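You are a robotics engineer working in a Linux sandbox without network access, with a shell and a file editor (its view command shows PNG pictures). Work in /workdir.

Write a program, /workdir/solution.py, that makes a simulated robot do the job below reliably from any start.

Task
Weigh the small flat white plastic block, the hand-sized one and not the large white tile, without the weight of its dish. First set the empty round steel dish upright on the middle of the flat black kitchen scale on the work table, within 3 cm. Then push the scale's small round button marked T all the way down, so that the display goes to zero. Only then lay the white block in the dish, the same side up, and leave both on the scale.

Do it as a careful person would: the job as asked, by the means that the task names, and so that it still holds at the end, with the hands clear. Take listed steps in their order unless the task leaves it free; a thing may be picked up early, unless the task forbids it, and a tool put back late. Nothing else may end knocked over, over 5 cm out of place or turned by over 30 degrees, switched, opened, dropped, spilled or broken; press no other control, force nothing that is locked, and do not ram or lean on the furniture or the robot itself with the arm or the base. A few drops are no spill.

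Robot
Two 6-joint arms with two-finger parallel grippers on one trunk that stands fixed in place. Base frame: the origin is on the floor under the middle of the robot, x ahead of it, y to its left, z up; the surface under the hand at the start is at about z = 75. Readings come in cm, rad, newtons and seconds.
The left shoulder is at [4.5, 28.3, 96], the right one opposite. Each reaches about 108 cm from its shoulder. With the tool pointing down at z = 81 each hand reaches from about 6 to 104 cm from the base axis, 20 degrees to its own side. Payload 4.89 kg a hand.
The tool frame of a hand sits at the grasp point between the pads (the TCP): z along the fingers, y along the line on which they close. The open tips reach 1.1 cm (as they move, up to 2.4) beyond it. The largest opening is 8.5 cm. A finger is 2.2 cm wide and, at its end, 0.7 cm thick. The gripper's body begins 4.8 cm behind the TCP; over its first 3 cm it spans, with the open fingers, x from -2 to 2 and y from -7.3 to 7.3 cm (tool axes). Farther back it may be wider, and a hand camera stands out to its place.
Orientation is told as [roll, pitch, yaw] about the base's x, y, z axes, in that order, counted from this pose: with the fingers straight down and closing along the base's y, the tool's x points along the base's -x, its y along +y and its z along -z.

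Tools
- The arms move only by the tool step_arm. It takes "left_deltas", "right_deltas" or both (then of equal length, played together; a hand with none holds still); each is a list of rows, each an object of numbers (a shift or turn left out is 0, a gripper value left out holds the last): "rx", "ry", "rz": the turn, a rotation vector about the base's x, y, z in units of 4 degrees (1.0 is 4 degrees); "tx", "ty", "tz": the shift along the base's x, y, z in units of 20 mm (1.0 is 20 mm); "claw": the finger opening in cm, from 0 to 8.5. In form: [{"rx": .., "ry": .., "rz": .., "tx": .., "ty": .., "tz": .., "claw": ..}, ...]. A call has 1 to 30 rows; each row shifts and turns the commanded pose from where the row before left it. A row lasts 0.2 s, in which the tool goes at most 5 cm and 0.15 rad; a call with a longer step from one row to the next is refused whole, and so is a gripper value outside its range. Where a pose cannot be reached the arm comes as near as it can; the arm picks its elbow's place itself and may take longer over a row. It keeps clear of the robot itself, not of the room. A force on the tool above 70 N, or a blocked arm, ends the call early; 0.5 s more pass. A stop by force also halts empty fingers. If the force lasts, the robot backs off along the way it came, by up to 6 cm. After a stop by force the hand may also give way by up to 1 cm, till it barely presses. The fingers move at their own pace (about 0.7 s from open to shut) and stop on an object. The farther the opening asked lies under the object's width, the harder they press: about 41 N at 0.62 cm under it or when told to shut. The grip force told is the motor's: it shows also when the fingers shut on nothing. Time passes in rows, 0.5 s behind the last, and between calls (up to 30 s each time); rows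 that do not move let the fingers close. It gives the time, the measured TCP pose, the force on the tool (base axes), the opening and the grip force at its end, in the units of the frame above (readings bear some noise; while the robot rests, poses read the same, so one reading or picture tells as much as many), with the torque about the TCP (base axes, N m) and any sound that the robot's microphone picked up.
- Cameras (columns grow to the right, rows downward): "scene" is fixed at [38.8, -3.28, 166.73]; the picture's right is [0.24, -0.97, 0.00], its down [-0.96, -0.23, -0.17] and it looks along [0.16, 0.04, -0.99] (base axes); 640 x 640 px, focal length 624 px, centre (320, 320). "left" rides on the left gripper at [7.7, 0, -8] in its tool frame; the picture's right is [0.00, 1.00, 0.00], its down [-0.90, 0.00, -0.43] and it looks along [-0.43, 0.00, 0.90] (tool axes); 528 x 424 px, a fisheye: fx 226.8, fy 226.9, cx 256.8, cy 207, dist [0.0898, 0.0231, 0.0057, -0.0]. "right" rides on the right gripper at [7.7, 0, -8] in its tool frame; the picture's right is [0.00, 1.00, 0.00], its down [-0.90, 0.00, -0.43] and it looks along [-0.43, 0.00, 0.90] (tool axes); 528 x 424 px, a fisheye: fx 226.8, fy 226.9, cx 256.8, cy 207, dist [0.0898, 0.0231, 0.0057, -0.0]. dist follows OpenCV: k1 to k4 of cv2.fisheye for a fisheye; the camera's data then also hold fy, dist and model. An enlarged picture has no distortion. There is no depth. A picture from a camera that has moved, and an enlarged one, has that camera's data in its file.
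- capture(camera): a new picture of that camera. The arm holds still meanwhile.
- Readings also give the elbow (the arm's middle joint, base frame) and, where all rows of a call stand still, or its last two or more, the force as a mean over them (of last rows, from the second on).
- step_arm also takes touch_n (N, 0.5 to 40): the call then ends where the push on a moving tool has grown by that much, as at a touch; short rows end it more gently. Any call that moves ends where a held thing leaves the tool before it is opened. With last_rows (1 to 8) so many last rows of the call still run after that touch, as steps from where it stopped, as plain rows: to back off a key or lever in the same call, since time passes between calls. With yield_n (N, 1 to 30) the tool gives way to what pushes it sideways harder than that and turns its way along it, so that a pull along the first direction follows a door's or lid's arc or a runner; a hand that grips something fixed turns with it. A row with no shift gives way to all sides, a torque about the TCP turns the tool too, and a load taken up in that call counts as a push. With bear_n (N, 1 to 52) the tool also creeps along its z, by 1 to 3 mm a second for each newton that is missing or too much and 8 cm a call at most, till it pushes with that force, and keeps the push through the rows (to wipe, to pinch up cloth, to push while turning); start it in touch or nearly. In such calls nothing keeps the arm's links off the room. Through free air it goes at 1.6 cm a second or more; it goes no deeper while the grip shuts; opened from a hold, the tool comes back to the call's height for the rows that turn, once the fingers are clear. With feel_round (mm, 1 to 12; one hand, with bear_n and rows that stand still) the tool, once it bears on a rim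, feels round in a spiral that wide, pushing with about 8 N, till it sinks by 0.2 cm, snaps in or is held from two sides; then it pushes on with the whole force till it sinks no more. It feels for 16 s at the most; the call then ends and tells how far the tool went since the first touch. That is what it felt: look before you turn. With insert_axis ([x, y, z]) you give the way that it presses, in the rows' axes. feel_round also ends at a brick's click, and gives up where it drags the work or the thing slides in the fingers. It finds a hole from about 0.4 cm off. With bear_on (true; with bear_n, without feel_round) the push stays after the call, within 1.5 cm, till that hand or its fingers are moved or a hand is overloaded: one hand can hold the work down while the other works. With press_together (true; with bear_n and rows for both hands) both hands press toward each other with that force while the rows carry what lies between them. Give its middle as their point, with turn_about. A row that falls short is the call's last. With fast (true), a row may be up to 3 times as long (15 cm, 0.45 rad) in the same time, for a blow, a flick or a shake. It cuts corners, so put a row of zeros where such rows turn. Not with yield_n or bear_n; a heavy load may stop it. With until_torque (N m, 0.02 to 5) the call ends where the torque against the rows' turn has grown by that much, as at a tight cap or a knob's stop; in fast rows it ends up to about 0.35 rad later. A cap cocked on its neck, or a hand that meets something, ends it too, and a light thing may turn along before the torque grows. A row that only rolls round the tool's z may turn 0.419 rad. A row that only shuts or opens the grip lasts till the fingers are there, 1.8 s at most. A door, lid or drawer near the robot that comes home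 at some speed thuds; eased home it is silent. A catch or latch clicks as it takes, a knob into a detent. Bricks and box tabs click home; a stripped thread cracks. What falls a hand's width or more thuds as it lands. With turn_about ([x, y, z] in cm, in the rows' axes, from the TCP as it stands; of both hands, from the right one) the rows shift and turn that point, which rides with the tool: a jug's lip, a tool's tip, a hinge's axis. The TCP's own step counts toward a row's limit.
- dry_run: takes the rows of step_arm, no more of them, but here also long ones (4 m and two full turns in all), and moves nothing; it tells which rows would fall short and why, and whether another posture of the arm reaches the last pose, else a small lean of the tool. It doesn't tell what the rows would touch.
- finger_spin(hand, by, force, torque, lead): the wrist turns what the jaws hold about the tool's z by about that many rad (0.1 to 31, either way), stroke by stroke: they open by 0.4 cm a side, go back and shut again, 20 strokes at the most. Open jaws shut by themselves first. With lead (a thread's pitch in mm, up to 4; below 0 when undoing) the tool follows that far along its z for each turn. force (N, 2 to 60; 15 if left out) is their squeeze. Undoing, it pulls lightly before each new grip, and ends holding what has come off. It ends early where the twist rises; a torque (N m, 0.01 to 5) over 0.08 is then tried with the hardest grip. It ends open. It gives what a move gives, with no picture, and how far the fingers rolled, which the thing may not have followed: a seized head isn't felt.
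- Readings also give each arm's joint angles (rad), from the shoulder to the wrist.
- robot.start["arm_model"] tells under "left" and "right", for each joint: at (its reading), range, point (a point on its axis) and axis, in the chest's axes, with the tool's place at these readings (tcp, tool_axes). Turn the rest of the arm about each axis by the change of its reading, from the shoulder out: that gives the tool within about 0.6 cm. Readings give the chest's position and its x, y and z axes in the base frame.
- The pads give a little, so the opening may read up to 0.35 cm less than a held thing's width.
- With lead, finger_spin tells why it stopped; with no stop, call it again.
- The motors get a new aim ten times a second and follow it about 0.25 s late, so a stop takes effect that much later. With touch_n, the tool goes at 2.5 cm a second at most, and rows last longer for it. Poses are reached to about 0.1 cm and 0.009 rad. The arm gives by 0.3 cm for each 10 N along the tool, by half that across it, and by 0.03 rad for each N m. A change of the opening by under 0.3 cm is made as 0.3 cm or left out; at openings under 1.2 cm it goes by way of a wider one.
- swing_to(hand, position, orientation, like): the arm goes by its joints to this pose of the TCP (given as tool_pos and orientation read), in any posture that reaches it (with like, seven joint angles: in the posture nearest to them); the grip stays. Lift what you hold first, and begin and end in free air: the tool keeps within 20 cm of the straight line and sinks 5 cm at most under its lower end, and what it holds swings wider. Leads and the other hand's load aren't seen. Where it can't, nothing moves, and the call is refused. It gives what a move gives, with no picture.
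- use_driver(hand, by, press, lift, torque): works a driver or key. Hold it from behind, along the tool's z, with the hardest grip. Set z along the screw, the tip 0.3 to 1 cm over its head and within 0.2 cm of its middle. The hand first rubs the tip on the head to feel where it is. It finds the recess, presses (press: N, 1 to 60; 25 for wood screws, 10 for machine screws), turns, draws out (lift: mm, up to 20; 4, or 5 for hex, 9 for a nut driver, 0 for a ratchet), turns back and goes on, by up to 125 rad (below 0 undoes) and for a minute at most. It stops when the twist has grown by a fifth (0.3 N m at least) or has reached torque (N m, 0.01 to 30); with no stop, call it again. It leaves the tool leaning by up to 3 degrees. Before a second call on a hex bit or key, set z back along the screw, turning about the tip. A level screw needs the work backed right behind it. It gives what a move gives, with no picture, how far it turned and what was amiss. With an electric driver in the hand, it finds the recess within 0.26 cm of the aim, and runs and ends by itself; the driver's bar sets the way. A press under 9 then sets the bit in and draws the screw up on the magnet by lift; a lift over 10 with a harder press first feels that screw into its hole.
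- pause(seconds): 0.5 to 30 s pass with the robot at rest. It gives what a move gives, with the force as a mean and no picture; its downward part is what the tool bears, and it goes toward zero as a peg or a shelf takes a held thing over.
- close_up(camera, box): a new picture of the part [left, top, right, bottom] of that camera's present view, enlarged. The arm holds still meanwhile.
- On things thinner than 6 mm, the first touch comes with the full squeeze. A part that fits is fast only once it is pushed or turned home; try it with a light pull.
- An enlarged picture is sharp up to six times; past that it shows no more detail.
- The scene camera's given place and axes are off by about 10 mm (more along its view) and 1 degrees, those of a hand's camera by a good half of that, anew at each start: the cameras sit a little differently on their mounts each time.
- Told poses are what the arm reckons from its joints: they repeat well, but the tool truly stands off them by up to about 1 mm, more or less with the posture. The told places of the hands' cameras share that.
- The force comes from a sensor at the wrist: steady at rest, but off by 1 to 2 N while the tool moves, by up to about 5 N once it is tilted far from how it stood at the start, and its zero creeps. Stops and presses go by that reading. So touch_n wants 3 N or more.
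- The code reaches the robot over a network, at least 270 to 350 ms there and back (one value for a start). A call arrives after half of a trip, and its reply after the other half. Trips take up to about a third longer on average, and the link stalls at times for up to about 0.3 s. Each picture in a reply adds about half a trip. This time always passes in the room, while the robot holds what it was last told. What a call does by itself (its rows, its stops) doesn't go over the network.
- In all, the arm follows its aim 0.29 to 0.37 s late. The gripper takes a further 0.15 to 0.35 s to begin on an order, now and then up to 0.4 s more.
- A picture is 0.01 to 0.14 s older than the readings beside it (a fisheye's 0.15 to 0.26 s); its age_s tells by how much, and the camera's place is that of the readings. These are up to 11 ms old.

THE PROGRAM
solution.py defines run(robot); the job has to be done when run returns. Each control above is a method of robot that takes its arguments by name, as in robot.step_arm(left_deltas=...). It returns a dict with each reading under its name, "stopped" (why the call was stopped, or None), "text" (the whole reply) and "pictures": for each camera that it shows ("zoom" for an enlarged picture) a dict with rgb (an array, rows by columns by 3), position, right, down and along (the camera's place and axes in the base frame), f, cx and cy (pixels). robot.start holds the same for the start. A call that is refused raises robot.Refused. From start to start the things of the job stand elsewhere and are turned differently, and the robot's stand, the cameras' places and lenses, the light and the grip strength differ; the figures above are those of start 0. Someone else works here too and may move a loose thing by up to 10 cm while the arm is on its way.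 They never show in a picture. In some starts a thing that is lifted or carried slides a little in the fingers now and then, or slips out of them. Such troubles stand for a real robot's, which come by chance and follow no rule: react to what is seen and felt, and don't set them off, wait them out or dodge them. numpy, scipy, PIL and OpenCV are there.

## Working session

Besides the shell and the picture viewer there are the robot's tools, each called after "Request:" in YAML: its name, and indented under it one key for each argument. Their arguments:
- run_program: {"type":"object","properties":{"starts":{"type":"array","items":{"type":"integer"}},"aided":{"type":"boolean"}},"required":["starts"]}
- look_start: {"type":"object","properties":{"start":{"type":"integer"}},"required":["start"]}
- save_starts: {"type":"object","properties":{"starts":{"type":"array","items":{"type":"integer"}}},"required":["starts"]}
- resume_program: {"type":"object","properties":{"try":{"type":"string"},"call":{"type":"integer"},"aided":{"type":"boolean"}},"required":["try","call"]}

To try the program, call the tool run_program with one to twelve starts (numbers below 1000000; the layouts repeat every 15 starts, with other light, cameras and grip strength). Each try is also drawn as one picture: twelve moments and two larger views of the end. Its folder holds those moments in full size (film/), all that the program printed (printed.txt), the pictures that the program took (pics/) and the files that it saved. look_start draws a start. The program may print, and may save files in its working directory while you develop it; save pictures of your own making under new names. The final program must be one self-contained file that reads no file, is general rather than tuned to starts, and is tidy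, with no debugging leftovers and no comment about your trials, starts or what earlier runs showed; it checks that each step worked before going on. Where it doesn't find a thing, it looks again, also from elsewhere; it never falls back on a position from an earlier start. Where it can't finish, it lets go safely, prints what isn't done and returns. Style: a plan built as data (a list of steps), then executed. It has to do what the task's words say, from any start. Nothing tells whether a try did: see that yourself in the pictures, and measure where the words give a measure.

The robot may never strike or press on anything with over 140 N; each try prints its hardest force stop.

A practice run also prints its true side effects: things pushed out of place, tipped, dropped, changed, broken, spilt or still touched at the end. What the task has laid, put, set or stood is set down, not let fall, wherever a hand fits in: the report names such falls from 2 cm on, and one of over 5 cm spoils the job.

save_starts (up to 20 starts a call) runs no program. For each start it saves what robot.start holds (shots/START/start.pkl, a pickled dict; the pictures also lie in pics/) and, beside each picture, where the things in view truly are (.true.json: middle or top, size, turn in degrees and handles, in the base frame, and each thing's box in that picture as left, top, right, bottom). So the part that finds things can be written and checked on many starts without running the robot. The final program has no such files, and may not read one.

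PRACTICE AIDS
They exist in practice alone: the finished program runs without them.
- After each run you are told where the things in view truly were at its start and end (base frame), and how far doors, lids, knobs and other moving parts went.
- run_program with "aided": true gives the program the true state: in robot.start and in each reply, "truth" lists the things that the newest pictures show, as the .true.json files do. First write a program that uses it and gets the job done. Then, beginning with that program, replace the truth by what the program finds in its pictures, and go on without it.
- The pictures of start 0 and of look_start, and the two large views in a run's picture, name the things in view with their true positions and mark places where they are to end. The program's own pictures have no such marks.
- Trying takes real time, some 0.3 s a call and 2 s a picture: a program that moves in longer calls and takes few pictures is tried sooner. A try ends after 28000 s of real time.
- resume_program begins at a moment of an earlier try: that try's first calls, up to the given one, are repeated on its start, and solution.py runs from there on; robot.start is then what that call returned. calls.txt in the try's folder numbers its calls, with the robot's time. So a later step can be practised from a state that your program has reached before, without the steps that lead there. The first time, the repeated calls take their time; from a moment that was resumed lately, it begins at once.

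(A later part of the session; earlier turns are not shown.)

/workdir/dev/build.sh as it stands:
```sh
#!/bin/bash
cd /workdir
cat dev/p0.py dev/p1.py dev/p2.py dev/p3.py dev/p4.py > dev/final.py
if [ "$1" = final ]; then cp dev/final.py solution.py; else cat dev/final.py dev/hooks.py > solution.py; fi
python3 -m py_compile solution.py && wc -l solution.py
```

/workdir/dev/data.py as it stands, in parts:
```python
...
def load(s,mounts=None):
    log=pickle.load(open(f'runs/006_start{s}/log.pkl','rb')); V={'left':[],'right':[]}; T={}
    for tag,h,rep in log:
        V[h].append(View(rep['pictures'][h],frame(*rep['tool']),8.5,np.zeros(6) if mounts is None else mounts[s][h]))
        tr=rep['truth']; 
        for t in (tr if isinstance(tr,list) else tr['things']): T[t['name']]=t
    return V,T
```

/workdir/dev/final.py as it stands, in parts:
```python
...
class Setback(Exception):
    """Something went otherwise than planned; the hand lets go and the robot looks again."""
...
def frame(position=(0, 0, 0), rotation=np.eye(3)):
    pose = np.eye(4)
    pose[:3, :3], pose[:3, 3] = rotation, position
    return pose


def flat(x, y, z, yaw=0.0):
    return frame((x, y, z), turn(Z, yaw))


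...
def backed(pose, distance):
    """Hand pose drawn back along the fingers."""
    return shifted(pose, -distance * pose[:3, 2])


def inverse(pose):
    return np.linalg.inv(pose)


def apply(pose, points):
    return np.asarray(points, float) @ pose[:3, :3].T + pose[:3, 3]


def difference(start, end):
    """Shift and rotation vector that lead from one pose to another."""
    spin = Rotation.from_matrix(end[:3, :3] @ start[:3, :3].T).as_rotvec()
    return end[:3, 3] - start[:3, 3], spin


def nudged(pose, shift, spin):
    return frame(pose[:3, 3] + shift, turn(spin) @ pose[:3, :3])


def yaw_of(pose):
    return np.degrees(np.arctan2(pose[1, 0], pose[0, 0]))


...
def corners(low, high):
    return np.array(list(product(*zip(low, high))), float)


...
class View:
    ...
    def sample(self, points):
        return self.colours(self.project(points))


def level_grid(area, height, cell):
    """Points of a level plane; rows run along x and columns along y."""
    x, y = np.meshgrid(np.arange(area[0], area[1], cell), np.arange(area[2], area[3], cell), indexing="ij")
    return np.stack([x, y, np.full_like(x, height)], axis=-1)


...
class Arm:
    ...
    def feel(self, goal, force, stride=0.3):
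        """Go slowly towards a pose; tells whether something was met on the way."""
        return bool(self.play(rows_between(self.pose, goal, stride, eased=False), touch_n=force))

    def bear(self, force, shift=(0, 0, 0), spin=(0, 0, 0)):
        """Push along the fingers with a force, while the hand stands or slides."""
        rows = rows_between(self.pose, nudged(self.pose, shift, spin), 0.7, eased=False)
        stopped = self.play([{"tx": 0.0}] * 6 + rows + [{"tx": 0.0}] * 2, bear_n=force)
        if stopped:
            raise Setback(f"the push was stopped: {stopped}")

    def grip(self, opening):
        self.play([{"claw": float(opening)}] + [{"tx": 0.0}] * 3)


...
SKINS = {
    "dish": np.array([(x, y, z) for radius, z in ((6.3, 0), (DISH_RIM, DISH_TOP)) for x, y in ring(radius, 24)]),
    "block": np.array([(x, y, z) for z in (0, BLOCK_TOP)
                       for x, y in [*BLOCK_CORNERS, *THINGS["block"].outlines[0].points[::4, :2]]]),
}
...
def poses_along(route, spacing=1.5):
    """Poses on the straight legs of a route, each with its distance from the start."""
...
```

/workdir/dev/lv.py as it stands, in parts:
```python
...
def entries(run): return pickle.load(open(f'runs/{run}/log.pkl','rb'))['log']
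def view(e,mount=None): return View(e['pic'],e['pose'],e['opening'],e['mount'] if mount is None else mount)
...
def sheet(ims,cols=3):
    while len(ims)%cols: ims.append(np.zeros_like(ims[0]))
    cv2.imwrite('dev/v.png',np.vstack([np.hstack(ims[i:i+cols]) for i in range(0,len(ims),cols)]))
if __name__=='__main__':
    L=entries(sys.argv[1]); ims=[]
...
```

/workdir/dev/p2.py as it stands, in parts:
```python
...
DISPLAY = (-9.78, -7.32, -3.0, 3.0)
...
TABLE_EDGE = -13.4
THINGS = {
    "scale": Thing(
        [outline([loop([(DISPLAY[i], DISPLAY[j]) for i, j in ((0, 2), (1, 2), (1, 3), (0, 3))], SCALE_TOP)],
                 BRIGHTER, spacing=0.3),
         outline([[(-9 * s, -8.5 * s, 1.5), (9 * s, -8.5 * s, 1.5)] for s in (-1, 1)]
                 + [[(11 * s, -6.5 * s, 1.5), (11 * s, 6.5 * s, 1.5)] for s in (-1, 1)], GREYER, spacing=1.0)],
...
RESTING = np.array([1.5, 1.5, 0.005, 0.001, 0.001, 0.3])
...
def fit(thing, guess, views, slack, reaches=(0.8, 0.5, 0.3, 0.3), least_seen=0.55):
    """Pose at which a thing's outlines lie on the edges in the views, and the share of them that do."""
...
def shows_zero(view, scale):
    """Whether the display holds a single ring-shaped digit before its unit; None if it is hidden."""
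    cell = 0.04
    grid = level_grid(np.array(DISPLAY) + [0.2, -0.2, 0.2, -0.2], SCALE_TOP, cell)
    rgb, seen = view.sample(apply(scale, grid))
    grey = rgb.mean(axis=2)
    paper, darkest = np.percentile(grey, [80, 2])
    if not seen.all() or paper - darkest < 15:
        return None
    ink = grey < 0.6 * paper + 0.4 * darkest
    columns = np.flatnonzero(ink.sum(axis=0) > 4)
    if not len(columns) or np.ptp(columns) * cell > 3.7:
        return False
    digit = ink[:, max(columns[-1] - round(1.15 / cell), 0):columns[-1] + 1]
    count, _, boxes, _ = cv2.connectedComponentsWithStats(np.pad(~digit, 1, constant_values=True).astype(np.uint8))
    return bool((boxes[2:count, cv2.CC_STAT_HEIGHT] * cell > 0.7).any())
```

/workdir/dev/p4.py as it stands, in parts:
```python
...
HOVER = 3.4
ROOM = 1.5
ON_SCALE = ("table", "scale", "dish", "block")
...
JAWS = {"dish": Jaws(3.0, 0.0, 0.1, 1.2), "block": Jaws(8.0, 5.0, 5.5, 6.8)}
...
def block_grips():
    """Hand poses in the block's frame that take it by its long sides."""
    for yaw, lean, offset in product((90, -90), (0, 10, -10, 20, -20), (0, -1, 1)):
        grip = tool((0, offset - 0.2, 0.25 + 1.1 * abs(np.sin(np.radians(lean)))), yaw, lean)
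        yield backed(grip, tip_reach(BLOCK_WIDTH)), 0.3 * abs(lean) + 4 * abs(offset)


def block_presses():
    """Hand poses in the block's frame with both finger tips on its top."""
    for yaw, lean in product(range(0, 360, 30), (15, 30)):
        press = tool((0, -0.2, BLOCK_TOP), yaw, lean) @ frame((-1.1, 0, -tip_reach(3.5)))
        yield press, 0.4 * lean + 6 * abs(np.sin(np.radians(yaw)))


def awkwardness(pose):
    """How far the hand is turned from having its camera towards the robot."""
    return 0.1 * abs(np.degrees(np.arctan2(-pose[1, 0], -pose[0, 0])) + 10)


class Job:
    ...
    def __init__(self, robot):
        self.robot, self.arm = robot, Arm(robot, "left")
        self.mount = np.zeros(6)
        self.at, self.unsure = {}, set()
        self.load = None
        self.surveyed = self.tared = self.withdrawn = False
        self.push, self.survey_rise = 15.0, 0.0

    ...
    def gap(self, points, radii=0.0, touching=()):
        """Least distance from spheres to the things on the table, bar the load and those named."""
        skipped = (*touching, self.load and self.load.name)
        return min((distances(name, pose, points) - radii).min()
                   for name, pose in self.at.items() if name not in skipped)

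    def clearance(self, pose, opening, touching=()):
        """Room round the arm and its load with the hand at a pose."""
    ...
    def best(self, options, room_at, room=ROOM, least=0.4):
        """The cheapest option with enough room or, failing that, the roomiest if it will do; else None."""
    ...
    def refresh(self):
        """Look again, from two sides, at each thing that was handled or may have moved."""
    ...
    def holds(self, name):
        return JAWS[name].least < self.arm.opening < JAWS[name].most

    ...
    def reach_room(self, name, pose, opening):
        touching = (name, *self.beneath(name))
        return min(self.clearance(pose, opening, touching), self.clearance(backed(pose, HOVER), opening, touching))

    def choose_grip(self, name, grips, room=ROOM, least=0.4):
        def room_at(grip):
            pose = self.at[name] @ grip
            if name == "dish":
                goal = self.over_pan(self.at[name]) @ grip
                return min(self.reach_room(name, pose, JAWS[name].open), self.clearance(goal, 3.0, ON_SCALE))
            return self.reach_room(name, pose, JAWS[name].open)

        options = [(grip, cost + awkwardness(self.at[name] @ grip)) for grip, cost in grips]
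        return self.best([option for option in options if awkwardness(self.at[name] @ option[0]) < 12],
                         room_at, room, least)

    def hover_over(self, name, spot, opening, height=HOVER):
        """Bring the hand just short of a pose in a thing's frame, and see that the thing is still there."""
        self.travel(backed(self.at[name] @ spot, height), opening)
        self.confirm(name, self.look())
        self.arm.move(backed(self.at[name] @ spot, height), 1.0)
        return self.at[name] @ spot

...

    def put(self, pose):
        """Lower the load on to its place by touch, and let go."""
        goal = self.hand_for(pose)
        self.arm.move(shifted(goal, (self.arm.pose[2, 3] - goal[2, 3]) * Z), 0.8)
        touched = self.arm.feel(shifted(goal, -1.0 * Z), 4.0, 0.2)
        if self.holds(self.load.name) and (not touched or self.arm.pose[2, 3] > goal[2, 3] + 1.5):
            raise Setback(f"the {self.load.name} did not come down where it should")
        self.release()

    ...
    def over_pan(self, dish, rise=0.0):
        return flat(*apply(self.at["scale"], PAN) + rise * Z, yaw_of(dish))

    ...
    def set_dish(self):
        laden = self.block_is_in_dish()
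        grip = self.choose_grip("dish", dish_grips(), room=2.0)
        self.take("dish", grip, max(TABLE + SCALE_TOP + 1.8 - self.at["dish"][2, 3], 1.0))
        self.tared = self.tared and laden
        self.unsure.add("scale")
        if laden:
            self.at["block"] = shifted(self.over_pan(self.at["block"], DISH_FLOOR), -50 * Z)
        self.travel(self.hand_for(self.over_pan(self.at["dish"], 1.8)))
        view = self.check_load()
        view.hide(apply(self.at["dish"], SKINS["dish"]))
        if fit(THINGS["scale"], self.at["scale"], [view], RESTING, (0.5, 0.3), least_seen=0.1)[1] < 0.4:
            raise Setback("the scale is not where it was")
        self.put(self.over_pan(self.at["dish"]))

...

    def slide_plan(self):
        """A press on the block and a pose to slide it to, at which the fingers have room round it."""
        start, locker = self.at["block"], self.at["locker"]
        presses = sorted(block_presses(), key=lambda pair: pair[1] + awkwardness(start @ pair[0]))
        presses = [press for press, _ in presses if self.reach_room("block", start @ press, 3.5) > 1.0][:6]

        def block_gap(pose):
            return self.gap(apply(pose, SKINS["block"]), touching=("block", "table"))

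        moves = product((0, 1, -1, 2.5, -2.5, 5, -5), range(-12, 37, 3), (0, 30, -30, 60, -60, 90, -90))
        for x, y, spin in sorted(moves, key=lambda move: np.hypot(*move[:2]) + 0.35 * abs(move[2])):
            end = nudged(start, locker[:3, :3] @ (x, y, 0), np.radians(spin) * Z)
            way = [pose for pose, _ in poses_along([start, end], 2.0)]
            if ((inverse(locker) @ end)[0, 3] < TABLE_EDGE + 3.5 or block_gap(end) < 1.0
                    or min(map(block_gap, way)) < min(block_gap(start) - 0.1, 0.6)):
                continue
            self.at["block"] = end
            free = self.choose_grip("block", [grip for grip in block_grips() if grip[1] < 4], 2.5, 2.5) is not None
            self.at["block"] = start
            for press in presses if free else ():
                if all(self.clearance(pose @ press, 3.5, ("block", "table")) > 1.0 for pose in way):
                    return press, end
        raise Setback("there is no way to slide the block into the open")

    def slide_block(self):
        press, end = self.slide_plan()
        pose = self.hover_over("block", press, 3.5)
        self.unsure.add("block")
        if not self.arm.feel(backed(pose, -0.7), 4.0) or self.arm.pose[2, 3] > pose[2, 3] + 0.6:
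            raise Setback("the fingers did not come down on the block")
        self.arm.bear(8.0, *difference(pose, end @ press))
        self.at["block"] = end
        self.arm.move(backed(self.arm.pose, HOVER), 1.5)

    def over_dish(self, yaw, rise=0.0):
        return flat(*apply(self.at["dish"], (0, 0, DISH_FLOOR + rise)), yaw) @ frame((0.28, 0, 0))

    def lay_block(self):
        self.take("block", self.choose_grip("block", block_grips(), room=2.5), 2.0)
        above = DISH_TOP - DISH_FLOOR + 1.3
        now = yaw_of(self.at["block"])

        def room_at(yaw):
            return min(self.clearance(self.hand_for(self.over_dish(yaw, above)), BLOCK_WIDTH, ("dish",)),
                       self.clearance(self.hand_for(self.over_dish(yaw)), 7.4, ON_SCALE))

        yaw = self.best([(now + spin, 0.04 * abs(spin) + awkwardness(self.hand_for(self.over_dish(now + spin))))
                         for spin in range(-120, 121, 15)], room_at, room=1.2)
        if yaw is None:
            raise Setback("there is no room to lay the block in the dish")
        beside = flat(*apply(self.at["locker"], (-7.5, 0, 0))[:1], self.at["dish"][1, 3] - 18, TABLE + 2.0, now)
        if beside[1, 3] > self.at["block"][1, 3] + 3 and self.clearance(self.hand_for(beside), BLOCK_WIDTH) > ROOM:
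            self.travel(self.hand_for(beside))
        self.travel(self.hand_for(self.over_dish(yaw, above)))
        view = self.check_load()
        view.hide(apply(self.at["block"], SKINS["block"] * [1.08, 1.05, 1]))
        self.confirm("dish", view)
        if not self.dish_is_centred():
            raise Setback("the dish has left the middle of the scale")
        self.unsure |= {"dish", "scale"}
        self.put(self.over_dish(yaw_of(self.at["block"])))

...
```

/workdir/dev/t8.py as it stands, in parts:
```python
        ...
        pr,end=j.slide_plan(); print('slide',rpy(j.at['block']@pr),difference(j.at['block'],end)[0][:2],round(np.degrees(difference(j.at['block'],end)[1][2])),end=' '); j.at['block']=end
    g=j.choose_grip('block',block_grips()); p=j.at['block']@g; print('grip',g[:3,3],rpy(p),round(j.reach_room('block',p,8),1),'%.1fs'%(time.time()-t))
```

Request:
run_program:
  starts: [0,8]
  aided: true

```text
start 0: the program ran to its end; ended at 285 s after 129 calls; force stops 0; side effects: none; picture: runs/008_start0/film.png
truly, at the start (base frame, cm): steel parts dish middle [61.6, -6.7, 77.1], turned 178.0 degrees; kitchen scale pan top [67.8, 14.0, 76.8], turned -90.0 degrees; kitchen scale tare button middle [57.4, 8.5, 76.9], slid to -0.0 (shut 0.0, open 0.2); white plastic block middle [57.6, -25.3, 75.7], turned 10.0 degrees; dish top [61.6, -6.7, 76.4], turned 178.0 degrees; laptop tray middle [73.2, -23.8, 98.5], turned to -0.0 degrees (shut 0.0, open 40.0); lens locker door middle [65.6, -23.3, 82.7], turned to 0.0 degrees (shut 0.0, open 100.0); tray side clamp middle [69.1, -3.5, 97.6], slid to 0.0 (shut 0.0, open 6.4); tray side clamp middle [69.0, -44.1, 97.6], slid to 0.0 (shut 0.0, open 6.4); aluminium lens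 locker middle [72.2, -24.6, 83.1], turned -90.0 degrees; kitchen scale middle [66.0, 14.0, 75.9], turned -90.0 degrees; steel test disc middle [61.4, -39.6, 75.1], turned -70.0 degrees; stop screw middle [58.7, -47.8, 77.9], turned -90.0 degrees; coiled motor lead middle [84.2, -37.3, 77.3], turned -90.0 degrees; steel tag middle [82.7, 40.1, 75.5], turned -73.0 degrees; laptop middle [92.0, 17.5, 75.9], turned -90.0 degrees
truly, at the end (base frame, cm): steel parts dish middle [67.0, 14.2, 78.9], turned 180.0 degrees; kitchen scale pan top [67.8, 14.0, 76.8], turned -90.0 degrees; kitchen scale tare button middle [57.4, 8.5, 76.9], slid to -0.0 (shut 0.0, open 0.2); white plastic block middle [58.3, -13.2, 75.7], turned 11.0 degrees; dish top [67.0, 14.2, 78.2], turned 180.0 degrees; lens locker door middle [65.6, -23.3, 82.7], turned to 0.0 degrees (shut 0.0, open 100.0); tray side clamp middle [69.1, -3.5, 97.6], slid to 0.0 (shut 0.0, open 6.4); laptop tray middle [73.2, -23.8, 98.5], turned to -0.0 degrees (shut 0.0, open 40.0); aluminium lens locker middle [72.2, -24.6, 83.1], turned -90.0 degrees; steel test disc middle [61.4, -39.6, 75.1], turned -70.0 degrees; motor lead middle [75.6, -37.2, 75.6]; kitchen scale middle [66.0, 14.0, 75.9], turned -90.0 degrees; round metal plug middle [75.9, -42.0, 75.8], turned -86.0 degrees; coiled motor lead middle [84.2, -37.3, 77.3], turned -90.0 degrees
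truly, parts that move: kitchen scale tare button slides from 0 (shut) to 2 (open) mm: -0 at the start, -0 to 2 on the way, -0 at the end; laptop tray turns from 0 (shut) to 40 (open) degrees: -0 at the start, -0 to -0 on the way, -0 at the end; lens locker door turns from 0 (shut) to 100 (open) degrees: 0 at the start, 0 to 0 on the way, 0 at the end; tray side clamp slides from 0 (shut) to 64 (open) mm: 0 at the start, 0 to 0 on the way, 0 at the end; next design key slides from 0 (shut) to 2 (open) mm: -0 at the start, -0 to -0 on the way, -0 at the end; mark key slides from 0 (shut) to 2 (open) mm: -0 at the start, -0 to -0 on the way, -0 at the end; laptop lid turns from 0 (shut) to 120 (open) degrees: 106 at the start, 106 to 106 on the way, 106 at the end; frame key slides from 0 (shut) to 2 (open) mm: -0 at the start, -0 to -0 on the way, -0 at the end
Not done: slide the block to where the fingers fit round it; lay the block in the dish; take the hand clear

start 8: the program ran to its end; ended at 169 s after 73 calls; force stops 0; side effects: none; picture: runs/008_start8/film.png
truly, at the start (base frame, cm): steel parts dish middle [77.1, -4.6, 77.1], turned 1.0 degrees; kitchen scale pan top [72.8, 14.0, 76.8], turned -90.0 degrees; kitchen scale tare button middle [62.4, 8.5, 76.9], slid to -0.0 (shut 0.0, open 0.2); white plastic block middle [63.1, -28.2, 75.7], turned -90.0 degrees; dish top [77.1, -4.6, 76.4], turned 1.0 degrees; laptop tray middle [78.2, -23.8, 98.5], turned to -0.0 degrees (shut 0.0, open 40.0); tray side clamp middle [74.0, -44.1, 97.6], slid to 0.0 (shut 0.0, open 6.4); lens locker door middle [70.6, -23.3, 82.7], turned to 0.0 degrees (shut 0.0, open 100.0); kitchen scale middle [71.0, 14.0, 75.9], turned -90.0 degrees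; tray side clamp middle [74.1, -3.5, 97.6], slid to 0.0 (shut 0.0, open 6.4); aluminium lens locker middle [77.2, -24.6, 83.1], turned -90.0 degrees; steel test disc middle [66.4, -39.6, 75.1], turned -70.0 degrees; stop screw middle [63.7, -47.8, 77.9], turned -90.0 degrees; steel tag middle [87.7, 40.1, 75.5], turned -73.0 degrees; coiled motor lead middle [89.2, -37.3, 77.3], turned -90.0 degrees; steel tag middle [87.7, 46.7, 75.5], turned -84.0 degrees
truly, at the end (base frame, cm): steel parts dish middle [72.4, 14.1, 78.9], turned -1.0 degrees; kitchen scale pan top [72.8, 14.0, 76.8], turned -90.0 degrees; kitchen scale tare button middle [62.4, 8.5, 76.9], slid to -0.0 (shut 0.0, open 0.2); white plastic block middle [72.4, 13.9, 79.5], turned -92.0 degrees; dish top [72.4, 14.1, 78.2], turned -1.0 degrees; kitchen scale middle [71.0, 14.0, 75.9], turned -90.0 degrees; tray side clamp middle [74.1, -3.5, 97.6], slid to 0.0 (shut 0.0, open 6.4)
truly, parts that move: kitchen scale tare button slides from 0 (shut) to 2 (open) mm: -0 at the start, -0 to 2 on the way, -0 at the end; laptop tray turns from 0 (shut) to 40 (open) degrees: -0 at the start, -0 to -0 on the way, -0 at the end; tray side clamp slides from 0 (shut) to 64 (open) mm: 0 at the start, 0 to 0 on the way, 0 at the end; lens locker door turns from 0 (shut) to 100 (open) degrees: 0 at the start, 0 to 0 on the way, 0 at the end; next design key slides from 0 (shut) to 2 (open) mm: -0 at the start, -0 to -0 on the way, -0 at the end; mark key slides from 0 (shut) to 2 (open) mm: -0 at the start, -0 to -0 on the way, -0 at the end; laptop lid turns from 0 (shut) to 120 (open) degrees: 106 at the start, 106 to 106 on the way, 106 at the end; frame key slides from 0 (shut) to 2 (open) mm: -0 at the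 start, -0 to -0 on the way, -0 at the end
Done: the block lies in the dish on the tared scale.
```

```bash
cd /workdir; grep -v '^          fit' runs/008_start0/dev.txt | sed -n '/STEP push/,$p' | head -75 | cut -c1-150; echo ......; grep -v '^          fit' runs/008_start8/dev.txt | sed -n '/STEP lay/,$p' | cut -c1-150
```

```text
STEP push T so that the display shows zero
   #38 t83 l 4  0.0 [70.07, 12.35, 91.35] [  0.   0. -35.] F [-1.0, 0.7, -0.2] w 0.0 
   #39 t86 l 10   [57.49, 8.58, 85.49] [-0. -0. 15.] F [-1.2, -0.3, 0.4] w 0.0 
   #40 t88 l 2   [57.51, 8.55, 82.43] [-0. -0. 15.] F [-0.9, 0.2, 0.5] w 0.0 
   #41 picture
      fit scale 1 [65.94 14.05 75.  ] y0 t0.0 sup 0.96 ERR [-0.06  0.05 -0.  ] tilt 0
   #42 t93 l 20 {'touch_n': 4.0}  [57.37, 8.53, 79.29] [-0. -0. 15.] F [-0.9, 0.2, 3.2] w 0.0 stopped in row 19 (left hand): the force on the tool cha
   #43 t95 l 9 {'bear_n': 15.0}  [57.38, 8.55, 79.18] [-0. -0. 15.] F [-3.6, 1.5, 13.1] w 0.0 
   #44 t97 l 4   [57.39, 8.53, 82.33] [-0. -0. 15.] F [-0.7, 0.5, -0.4] w 0.0 
   #45 t98 l 1   [57.28, 8.52, 82.85] [ 0.  0. 15.] F [-1.4, 0.6, -0.4] w 0.0 
   #46 t101 l 7   [64.98, 14.03, 91.82] [-0.  0.  0.] F [-1.8, 0.3, 0.6] w 0.0 
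   #47 t104 l 4  8.5 [64.98, 14.03, 91.81] [-0.  0.  0.] F [-1.4, 0.5, 0.6] w 8.51 
   #48 picture
      fit scale 1 [66.06 14.07 75.  ] y0 t0.0 sup 0.83 ERR [ 0.06  0.07 -0.  ] tilt 0
      fit dish 1 [66.98 14.35 76.8 ] y0 t0.0 sup 0.82 ERR [-0.02  0.15 -0.  ] tilt 0
      ZERO True
STEP slide the block to where the fingers fit round it
   #49 t109 l 4  3.5 [64.98, 14.03, 91.81] [-0.  0.  0.] F [-1.7, 0.6, 0.5] w 3.55 
   #50 t114 l 18   [52.06, -17.43, 90.15] [ -0. -15.   7.] F [-0.3, 0.9, 1.2] w 3.55 
   #51 t116 l 7   [57.16, -25.43, 82.19] [  0. -15.   7.] F [-0.7, 0.8, 1.2] w 3.55 
   #52 picture
      fit block 1 [ 57.58 -25.26  75.  ] y7 t0.0 sup 0.99 ERR [-0.02  0.04 -0.  ] tilt 0 dyaw -0.5
   #53 t120 l 14 {'touch_n': 4.0}  [58.19, -25.37, 78.83] [  0. -15.   7.] F [-0.1, 1.1, 1.6] w 3.55 stopped in row 14 (left hand): the force on the t
   #54 t127 l 30 {'bear_n': 8.0}  [58.22, -9.02, 78.79] [ -1. -15.   7.] F [-2.1, -3.6, 8.0] w 3.6 
   #55 t131 l 13 {'bear_n': 8.0}  [58.52, -1.18, 77.57] [  0. -15.   7.] F [-1.2, 0.6, 1.2] w 3.55 
   #56 t132 l 4   [57.6, -1.31, 80.88] [  0. -15.   7.] F [-1.3, 0.2, 0.0] w 3.55 
STEP look again at what has moved
   #57 t134 l 5   [57.37, -1.21, 90.2] [ -0. -12.  10.] F [-0.9, 1.0, 0.1] w 3.55 
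   #58 t137 l 4  8.5 [57.41, -1.2, 90.2] [ -0. -12.  10.] F [-0.8, 1.0, 0.2] w 8.51 
   #59 picture
   #60 t140 l 9   [57.48, -1.05, 90.27] [  0. -12. -35.] F [-1.1, 0.0, 0.4] w 8.51 
   #61 picture
      FIND block [ 57.8  -13.03  75.  ] y8 t0.0 ERR [-0.    0.17 -0.  ] tilt 0 dyaw -0.5
   #62 t144 l 6   [55.09, -11.14, 89.9] [  0. -24. -35.] F [-1.6, 0.6, 0.2] w 8.51 
   #63 picture
   #64 t147 l 9   [57.6, -13.08, 90.38] [ -0. -12.  10.] F [-0.5, 1.2, 0.5] w 8.51 
   #65 picture
      FIND block [ 57.78 -13.12  75.  ] y8 t0.0 ERR [-0.02  0.08 -0.  ] tilt 0 dyaw -0.6
STEP slide the block to where the fingers fit round it
   #66 t151 l 4  3.5 [57.6, -13.08, 90.4] [ -0. -12.  10.] F [-0.7, 1.2, 0.4] w 3.52 
   #67 t153 l 5   [57.4, -13.36, 82.08] [  0. -15.   8.] F [-0.6, 0.3, 1.2] w 3.52 
   #68 picture
      fit block 1 [ 57.78 -13.12  75.  ] y8 t0.0 sup 0.99 ERR [-0.02  0.08 -0.  ] tilt 0 dyaw -0.4
   #69 t157 l 14 {'touch_n': 4.0}  [58.31, -13.24, 78.84] [ -0. -15.   8.] F [-0.2, 0.8, 0.9] w 3.52 stopped in row 14 (left hand): the force on the t
   #70 t163 l 26 {'bear_n': 8.0}  [57.83, -1.16, 77.49] [  0. -15.   8.] F [-3.1, 0.7, 6.6] w 3.55 
   #71 t165 l 4   [56.99, -1.28, 80.55] [ -0. -15.   8.] F [-0.9, 0.7, 0.3] w 3.52 
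   #72 t166 l 1   [56.92, -1.3, 80.75] [ -0. -15.   8.] F [-0.9, 0.6, 0.0] w 3.52 
STEP look again at what has moved
   #73 t168 l 5   [56.64, -1.14, 90.31] [ -0. -12.  10.] F [-0.8, 0.9, 0.2] w 3.52 
   #74 t170 l 4  8.5 [56.7, -1.06, 90.28] [ -0. -12.  10.] F [-0.1, 0.7, 0.0] w 8.51 
   #75 picture
   #76 t174 l 9   [56.69, -0.99, 90.26] [  0. -12. -35.] F [-0.4, 0.1, 0.6] w 8.51 
   #77 picture
      FIND block [ 57.93 -13.01  75.  ] y8 t0.0 ERR [-0.07  0.19 -0.  ] tilt 0 dyaw -0.4
   #78 t177 l 6   [55.13, -11.21, 89.99] [  0. -24. -35.] F [-1.2, 0.6, 1.3] w 8.51 
   #79 picture
   #80 t180 l 9   [57.75, -12.99, 90.28] [ -0. -12.  10.] F [-0.9, 1.5, 0.4] w 8.51 
   #81 picture
      FIND block [ 57.92 -13.11  75.  ] y8 t0.0 ERR [-0.08  0.09 -0.  ] tilt 0 dyaw -0.5
STEP slide the block to where the fingers fit round it
   #82 t184 l 4  3.5 [57.76, -12.99, 90.29] [ -0. -12.  10.] F [-0.7, 1.4, 0.4] w 3.47 
   #83 t186 l 5   [57.51, -13.34, 82.14] [ -0. -15.   8.] F [-0.1, 1.6, 1.3] w 3.47 
   #84 picture
      fit block 1 [ 57.91 -13.12  75.  ] y8 t0.0 sup 0.99 ERR [-0.09  0.08 -0.  ] tilt 0 dyaw -0.4
   #85 t190 l 14 {'touch_n': 4.0}  [58.54, -13.2, 78.85] [ -0. -15.   8.] F [-1.2, 1.1, 0.9] w 3.47 stopped in row 14 (left hand): the force on the to
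   #86 t197 l 26 {'bear_n': 8.0}  [58.02, -1.13, 77.47] [  0. -15.   8.] F [-4.2, 0.7, 10.3] w 3.47 
   #87 t198 l 4   [57.22, -1.2, 80.32] [ -0. -15.   8.] F [-0.2, 0.3, -0.6] w 3.47 
   #88 t200 l 1   [57.11, -1.23, 80.85] [ -0. -15.   8.] F [-1.2, 0.9, -0.1] w 3.47 
STEP look again at what has moved
   #89 t202 l 5   [56.83, -1.18, 90.22] [  0. -12.  10.] F [-0.2, 0.4, -0.2] w 3.47 
   #90 t204 l 4  8.5 [56.83, -1.19, 90.22] [  0. -12.  10.] F [-0.3, 0.6, -0.5] w 8.51 
   #91 picture
   #92 t207 l 9   [56.81, -0.96, 90.29] [ -0. -12. -35.] F [-1.1, 0.3, 0.3] w 8.51 
   #93 picture
      FIND block [ 58.07 -13.01  75.  ] y8 t0.0 ERR [-0.03  0.19 -0.  ] tilt 0 dyaw -0.4
......
STEP lay the block in the dish
   #49 t112 l 4  8.0 [69.69, 14.03, 91.84] [-0.  0.  0.] F [0.2, 0.7, 0.0] w 8.03 
   #50 t114 l 3   [64.7, 14.05, 93.85] [-0.  0.  0.] F [1.2, 0.5, 0.9] w 8.03 
   #51 t119 l 22   [60.81, -27.73, 83.54] [  0. -20.  -3.] F [-0.1, 0.7, -1.2] w 8.03 
   #52 t120 l 2   [60.76, -27.61, 80.5] [  0. -20.  -3.] F [0.1, 0.0, -0.2] w 8.03 
   #53 picture
      fit block 1 [ 62.83 -27.96  74.99] y-93 t0.0 sup 0.93 ERR [-0.27  0.24 -0.01] tilt 0 dyaw -0.5
   #54 t122 l 1   [60.87, -27.81, 80.6] [ -0. -20.  -3.] F [0.1, 0.1, -0.5] w 8.03 
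   #55 t124 l 7 {'touch_n': 6.0}  [61.95, -27.9, 77.28] [ -0. -20.  -3.] F [-0.5, 0.1, -0.4] w 8.03 
   #56 t127 l 4  5.0 [61.95, -27.9, 77.3] [ -0. -20.  -3.] F [0.2, 0.1, -0.1] w 6.11 
   #57 t129 l 4   [61.96, -27.9, 79.3] [ -0. -20.  -3.] F [0.0, 0.1, -1.6] w 6.11 
   #58 picture
      fit block 1 [ 63.14 -27.84  76.57] y-93 t0.9 sup 0.98 ERR [-0.06  0.15 -0.33] tilt 0 dyaw 0.1
      fit block 1 [ 63.2  -27.91  77.32] y-93 t9.1 sup 0.71 ERR [-0.11  0.09  0.41] tilt 0 dyaw -0.5
      fit block 1 [ 63.13 -27.84  76.58] y-93 t1.1 sup 0.98 ERR [-0.07  0.14 -0.32] tilt 0 dyaw 0.1
      fit block 1 [ 63.21 -27.89  77.33] y-93 t9.5 sup 0.72 ERR [-0.1   0.11  0.42] tilt 0 dyaw -0.4
      fit block 1 [ 61.22 -28.23  76.13] y-92 t23.8 sup 0.60 ERR [-1.69 -0.24 -0.83] tilt 0 dyaw 0.6
   #59 t131 l 5   [56.96, -27.94, 81.22] [ -0. -20.  -3.] F [0.7, 0.1, -2.3] w 6.11 
   #60 t136 l 21   [61.78, -3.8, 79.78] [ -1. -20.  -3.] F [-0.1, -0.2, -2.2] w 6.11 
   #61 t139 l 6   [61.73, -3.74, 86.75] [ -1. -20.  -3.] F [0.1, -0.1, -2.5] w 6.11 
   #62 t143 l 17   [71.06, 13.97, 85.0] [ -1. -20.  -3.] F [0.0, -0.6, -1.7] w 6.11 
   #63 picture
      fit block 1 [72.26 13.97 82.26] y-93 t0.2 sup 0.99 ERR [-0.04  0.18 -0.34] tilt 1 dyaw 0.1
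      fit block 1 [72.26 13.97 82.26] y-93 t0.2 sup 0.99 ERR [-0.04  0.18 -0.34] tilt 1 dyaw 0.1
      fit block 1 [72.25 13.97 82.27] y-93 t0.2 sup 0.99 ERR [-0.05  0.18 -0.33] tilt 1 dyaw 0.1
      fit block 1 [72.28 13.78 83.54] y-96 t17.2 sup 0.78 ERR [-0.21  0.05  0.91] tilt 1 dyaw -3.5
      fit block 1 [71.2  13.89 81.12] y-95 t21.0 sup 0.72 ERR [-0.85  0.11 -1.53] tilt 1 dyaw -2.5
      fit dish 1 [72.32 14.19 76.79] y0 t0.0 sup 0.82 ERR [-0.18  0.09 -0.01] tilt 0
   #64 t148 l 27 {'touch_n': 4.0}  [71.1, 13.97, 81.74] [ -1. -20.  -3.] F [0.9, 1.3, -1.8] w 6.11 stopped in row 19 (left hand): the force on the too
   #65 t151 l 4  7.4 [71.04, 13.99, 81.77] [ -1. -20.  -3.] F [-0.6, 0.1, -0.4] w 7.39 
   #66 t153 l 6   [69.86, 14.1, 84.95] [ -1. -20.  -3.] F [0.2, 0.0, -1.2] w 7.39 
STEP look again at what has moved
   #67 t156 l 8   [74.77, 12.52, 91.88] [ -0.   0. -35.] F [-0.4, 0.1, -0.8] w 7.39 
   #68 t158 l 4  8.5 [74.85, 12.49, 91.84] [ -0.   0. -35.] F [-0.1, 0.0, 0.1] w 8.51 
   #69 picture
   #70 t162 l 13   [74.86, 15.64, 91.83] [ 0.  0. 30.] F [0.3, -0.3, 0.2] w 8.51 
   #71 picture
      FIND block [72.09 14.12 78.5 ] y-94 t5.4 ERR [-0.25  0.18 -0.3 ] tilt 5 dyaw 0.4
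      FIND dish [72.27 14.23 76.8 ] y0 t0.0 ERR [-0.13  0.13 -0.  ] tilt 0
      FIND scale [70.94 14.07 75.  ] y0 t0.0 ERR [-0.06  0.07 -0.  ] tilt 0
STEP take the hand clear
   #72 t168 l 17   [44.0, 21.98, 102.01] [  0. -20.   0.] F [0.8, -0.5, -1.3] w 8.51 
   #73 picture
      fit scale 1 [70.63 14.06 75.  ] y-0 t0.0 sup 0.82 ERR [-0.37  0.06 -0.  ] tilt 0
      fit dish 1 [71.83 14.33 76.8 ] y0 t0.0 sup 0.75 ERR [-0.57  0.23 -0.  ] tilt 0
      fit block 1 [72.35 14.11 78.5 ] y-93 t5.4 sup 0.87 ERR [ 0.    0.17 -0.3 ] tilt 5 dyaw 1.3
```

View /workdir/runs/008_start8/film.png

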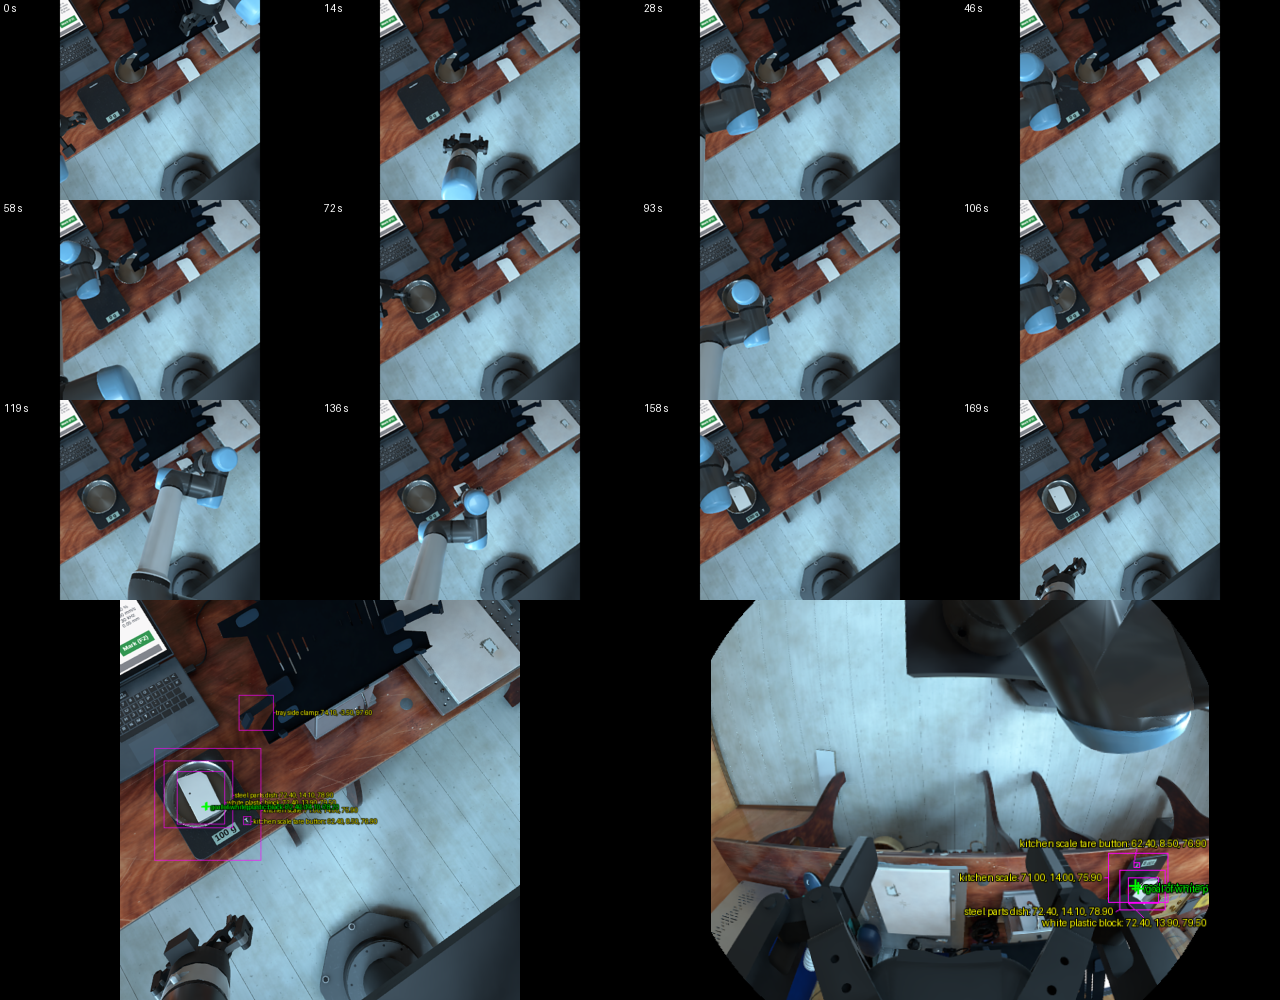

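```bash
cd /workdir; python3 - <<'E'
exec(open('/workdir/dev/lv.py').read().split("if __name__")[0])
L={e['n']:e for e in entries('008_start0')}
ims=[]
for n in (59,65,68):
    v=view(L[n]); g=level_grid((48,70,-24,4),75,0.04); rgb,seen=v.sample(g)
    im=np.ascontiguousarray((255*(rgb/255)**0.7*seen[...,None]).astype(np.uint8)[::-1,::-1,::-1])
    for y in range(-24,4,4): cv2.putText(im,str(y),(int((4-y)/0.04)-10,540),0,0.5,(0,255,255),1)
    ims.append(im)
sheet(ims)
E
```

```text
(no output)
```

View /workdir/dev/v.png

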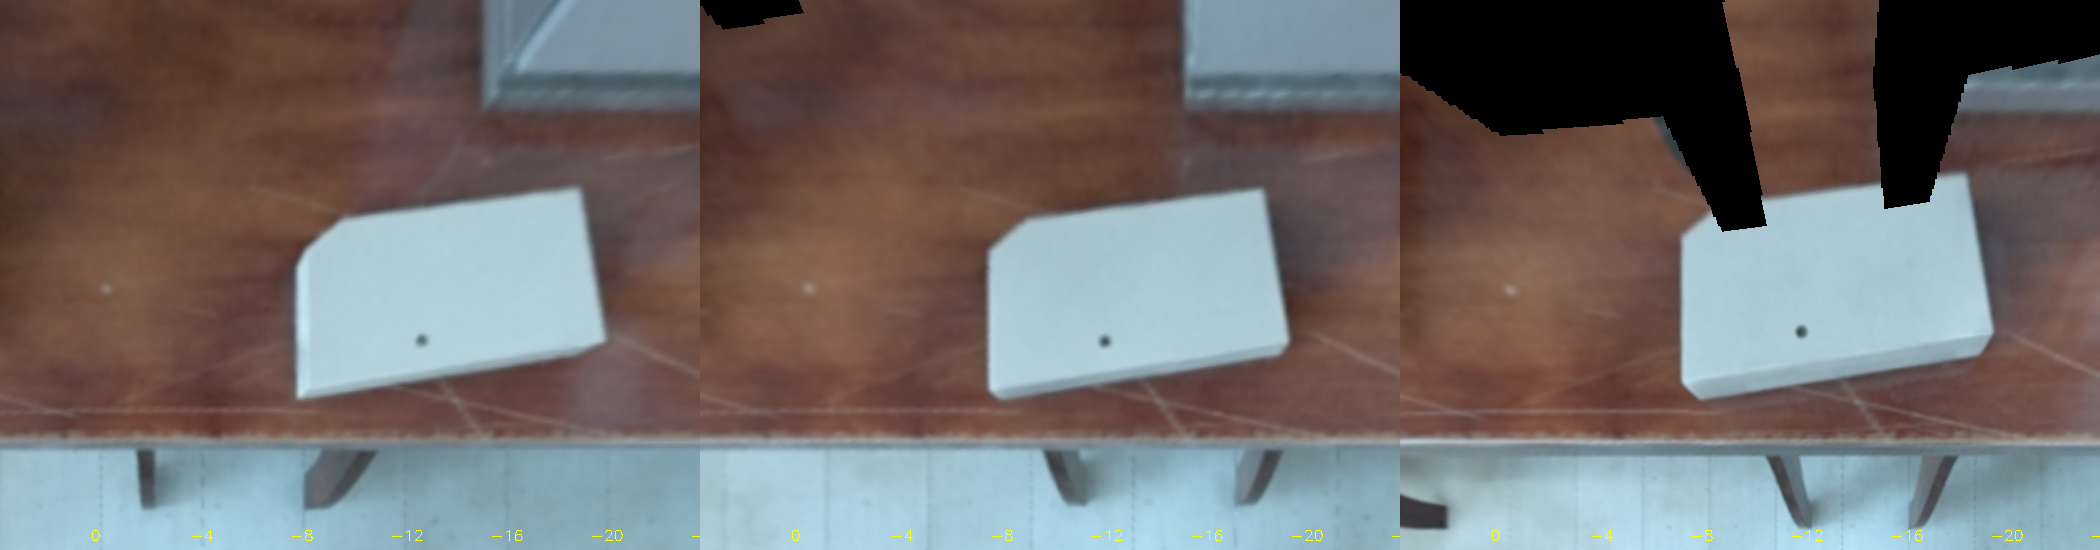

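```bash
cd /workdir; python3 - <<'E'
s=open('dev/p2.py').read()
s=s.replace('''    grey = rgb.mean(axis=2)
    paper, darkest = np.percentile(grey, [80, 2])
    if not seen.all() or paper - darkest < 15:
        return None
    ink = grey < 0.6 * paper + 0.4 * darkest
    columns = np.flatnonzero(ink.sum(axis=0) > 4)
    if not len(columns) or np.ptp(columns) * cell > 3.7:
        return False
''','''    depth = cv2.morphologyEx(rgb.mean(axis=2), cv2.MORPH_BLACKHAT, np.ones((25, 25)))
    darkest = np.percentile(depth, 98)
    ink = depth > 0.45 * darkest
    columns = np.flatnonzero(ink.sum(axis=0) > 6)
    if not seen.all() or darkest < 15 or not len(columns) or not 2.5 < np.ptp(columns) * cell < 3.7:
        return False
''').replace('"""Whether the display holds a single ring-shaped digit before its unit; None if it is hidden."""','"""Whether the display is in view and holds a single ring-shaped digit before its unit."""')
s=s.replace('np.array(DISPLAY) + [0.2, -0.2, 0.2, -0.2]','np.array(DISPLAY) + [0.25, -0.25, 0.3, -0.3]')
open('dev/p2.py','w').write(s)
s=open('dev/p4.py').read()
s=s.replace('''        for x, y, spin in sorted(moves, key=lambda move: np.hypot(*move[:2]) + 0.35 * abs(move[2])):
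            end =''','''        for x, y, spin in sorted(moves, key=lambda move: np.hypot(*move[:2]) + 0.08 * abs(move[2]))[1:]:
            heading = np.array([x, y, 0.1 * spin]) / np.linalg.norm([x, y, 0.1 * spin])
            if any(heading @ earlier > 0.6 for earlier in self.slides[:-1] + self.slides[-1:] * self.snagged()):
                continue
            end =''') if False else s
a=s.index('    def slide_plan(self)'); b=s.index('    def over_dish(')
s=s[:a]+'''    def slide_plan(self):
        """A press on the block and a pose to slide it to, at which the fingers have room round it."""
        start, locker = self.at["block"], self.at["locker"]
        presses = sorted(block_presses(), key=lambda pair: pair[1] + awkwardness(start @ pair[0]))
        presses = [press for press, _ in presses if self.reach_room("block", start @ press, 3.5) > ROOM][:8]
        grips = [grip for grip in block_grips() if grip[1] < 7]

        def block_gap(pose):
            return self.gap(apply(pose, SKINS["block"]), touching=("block", "table"))

        def repeats_snag(end):
            move = slide_between(start, end)
            return any(move @ snag > 0.6 * np.linalg.norm(move) * np.linalg.norm(snag) for snag in self.snags)

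        ends = [nudged(start, locker[:3, :3] @ (x, y, 0), np.radians(spin) * Z) for x, y, spin
                in product((0, 1, -1, 2.5, -2.5, 5, -5), range(-12, 25, 3), range(-90, 91, 15))]
        for end in sorted(ends, key=lambda end: np.linalg.norm(slide_between(start, end))):
            if (inverse(locker) @ end)[0, 3] < TABLE_EDGE + 3.5 or block_gap(end) < 1.0 or repeats_snag(end):
                continue
            way = [pose for pose, _ in poses_along([start, end], 2.0)]
            if min(map(block_gap, way)) < min(block_gap(start) - 0.1, 0.6):
                continue
            if self.choose_grip("block", grips, 2.5, 2.5, end) is None:
                continue
            for press in presses:
                if all(self.reach_room("block", pose @ press, 3.5) > ROOM for pose in way[::-1]):
                    return press, end
        raise Setback("there is no way to slide the block into the open")

    def slide_block(self):
        press, end = self.slide_plan()
        pose = self.hover_over("block", press, 3.5)
        self.unsure.add("block")
        if not self.arm.feel(backed(pose, -0.7), 4.0) or self.arm.pose[2, 3] > pose[2, 3] + 0.6:
            raise Setback("the fingers did not come down on the block")
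        self.arm.bear(8.0, *difference(pose, end @ press))
        self.at["block"] = end
        self.arm.move(backed(self.arm.pose, HOVER), 1.5)
        self.refresh()
        lag = slide_between(self.at["block"], end)
        if np.linalg.norm(lag) > 2.0:
            self.snags.append(lag)

'''+s[b:]
s=s.replace('''def awkwardness(pose):''','''def slide_between(start, end):
    """A move on the table as one vector: shift along x and y, and turn as way at the block's corners."""
    shift, spin = difference(start, end)
    return np.array([shift[0], shift[1], 5 * spin[2]])


def awkwardness(pose):''')
a=s.index('    def choose_grip('); b=s.index('    def hover_over(')
s=s[:a]+'''    def choose_grip(self, name, grips, room, least=0.4, place=None):
        """The handiest grip on a thing that has room, where the thing is or at another place."""
        place = self.at[name] if place is None else place

        def room_at(grip):
            found = self.reach_room(name, place @ grip, JAWS[name].open)
            if name == "dish":
                return min(found, self.clearance(self.over_pan(place) @ grip, JAWS[name].open, ON_SCALE))
            return found

        options = [(grip, cost + awkwardness(place @ grip)) for grip, cost in grips if awkwardness(place @ grip) < 12]
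        return self.best(options, room_at, room, least)

'''+s[b:]
s=s.replace('self.at, self.unsure = {}, set()','self.at, self.unsure, self.snags = {}, set(), []')
s=s.replace('frame((0.28, 0, 0))','frame((0.17, 0.04, 0))')
s=s.replace('''    def put(self, pose):
        """Lower the load on to its place by touch, and let go."""''','''    def put(self, pose, leeway, seat=None):
        """Lower the load on to its place by touch, seat it with a light push if asked, and let go."""''')
s=s.replace('''self.arm.pose[2, 3] > goal[2, 3] + 1.5):
            raise Setback(f"the {self.load.name} did not come down where it should")
''','''self.arm.pose[2, 3] > goal[2, 3] + leeway):
            raise Setback(f"the {self.load.name} did not come down where it should")
        if seat and self.holds(self.load.name):
            self.arm.bear(seat)
''')
s=s.replace('self.put(self.over_pan(self.at["dish"]))','self.put(self.over_pan(self.at["dish"]), 1.2)').replace('self.put(self.over_dish(yaw_of(self.at["block"])))','self.put(self.over_dish(yaw_of(self.at["block"])), 2.2, seat=7.0)')
open('dev/p4.py','w').write(s)
E
sed -i "s/g=j.choose_grip('block',block_grips());/g=j.choose_grip('block',block_grips(),2.5);/" dev/t8.py; dev/build.sh; python3 dev/t8.py | cut -d']' -f4-;  python3 - <<'E'
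exec(open('/workdir/dev/lv.py').read().split("if __name__")[0])
for e in entries('007_start0'):
    v=view(e); p,s=fit(THINGS['scale'],flat(66,14,75),[v],RESTING)
    if s>0.6: print(e['n'],shows_zero(v,p),end=' | ')
E
```

```text
1137 solution.py
 2.1 slide [  0. -30.   7.] [-1.  0.] 30 grip [-0.   0.4  2.3] [  0. -20. -53.] 3.0 1.0s
 2.2 grip [-0.   0.1  2.2] [  0. -10.  -2.] 3.5 0.1s
 2.0 grip [-0.  -0.8  2.3] [  0. -20.  -3.] 2.7 0.3s
 2.2 slide [  0. -15. -26.] [-1.  0.] -30 grip [-0.  -0.8  2.3] [  0. -20.  34.] 3.0 0.9s
 2.1 grip [-0.  -0.8  2.3] [  0. -20.  -3.] 2.7 0.3s
 2.2 grip [-0.   0.1  2.2] [ -0. -10.  -6.] 3.1 0.1s
 2.6 slide [  0. -15.   9.] [-1.  0.] -15 grip [-0.  -0.8  2.3] [ -0. -20.  54.] 2.7 0.8s
 2.2 grip [-0.  -1.8  2.3] [  0. -20. -69.] 2.5 0.2s
 2.0 grip [-0.  -0.8  2.3] [  0. -20.  -3.] 2.7 0.7s
 1.3 slide [ -0. -30. -16.] [-2.5  0. ] -30 grip [-0.  -0.8  2.3] [ -0. -20.  44.] 3.0 2.5s
 2.3 slide [  0. -30.  -1.] [-1.  0.] -45 grip [-0.   0.1  2.2] [  0. -10.  44.] 2.9 3.4s
 2.2 grip [-0.  -1.8  2.3] [ -0. -20.  56.] 2.9 0.1s
 2.2 grip [-0.  -0.5  2.2] [  0. -10.  -8.] 2.8 0.0s
 2.3 slide [  0. -15.  -3.] [1. 0.] -45 grip [-0.  -0.5  2.2] [  0. -10.  42.] 2.5 1.5s
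 2.0 slide [ -0. -15. -28.] [0. 0.] -30 grip [-0.   0.4  2.3] [  0. -20.  32.] 2.8 0.7s
5 True | 7 True | 9 False | 14 True | 16 True | 18 True | 21 False | 25 True | 27 True | 50 False | 53 True | 55 True | 75 False | 78 True | 80 True | 97 False | 99 False | 103 False | 108 True | 111 True | 113 True | 117 True | 122 True | 125 True | 127 True | 131 True | 136 True | 139 True | 141 True | 145 True | 150 True | 153 True | 155 True | 159 True | 164 True | 167 True | 169 True | 173 True | 178 True | 181 True | 183 True | 
```

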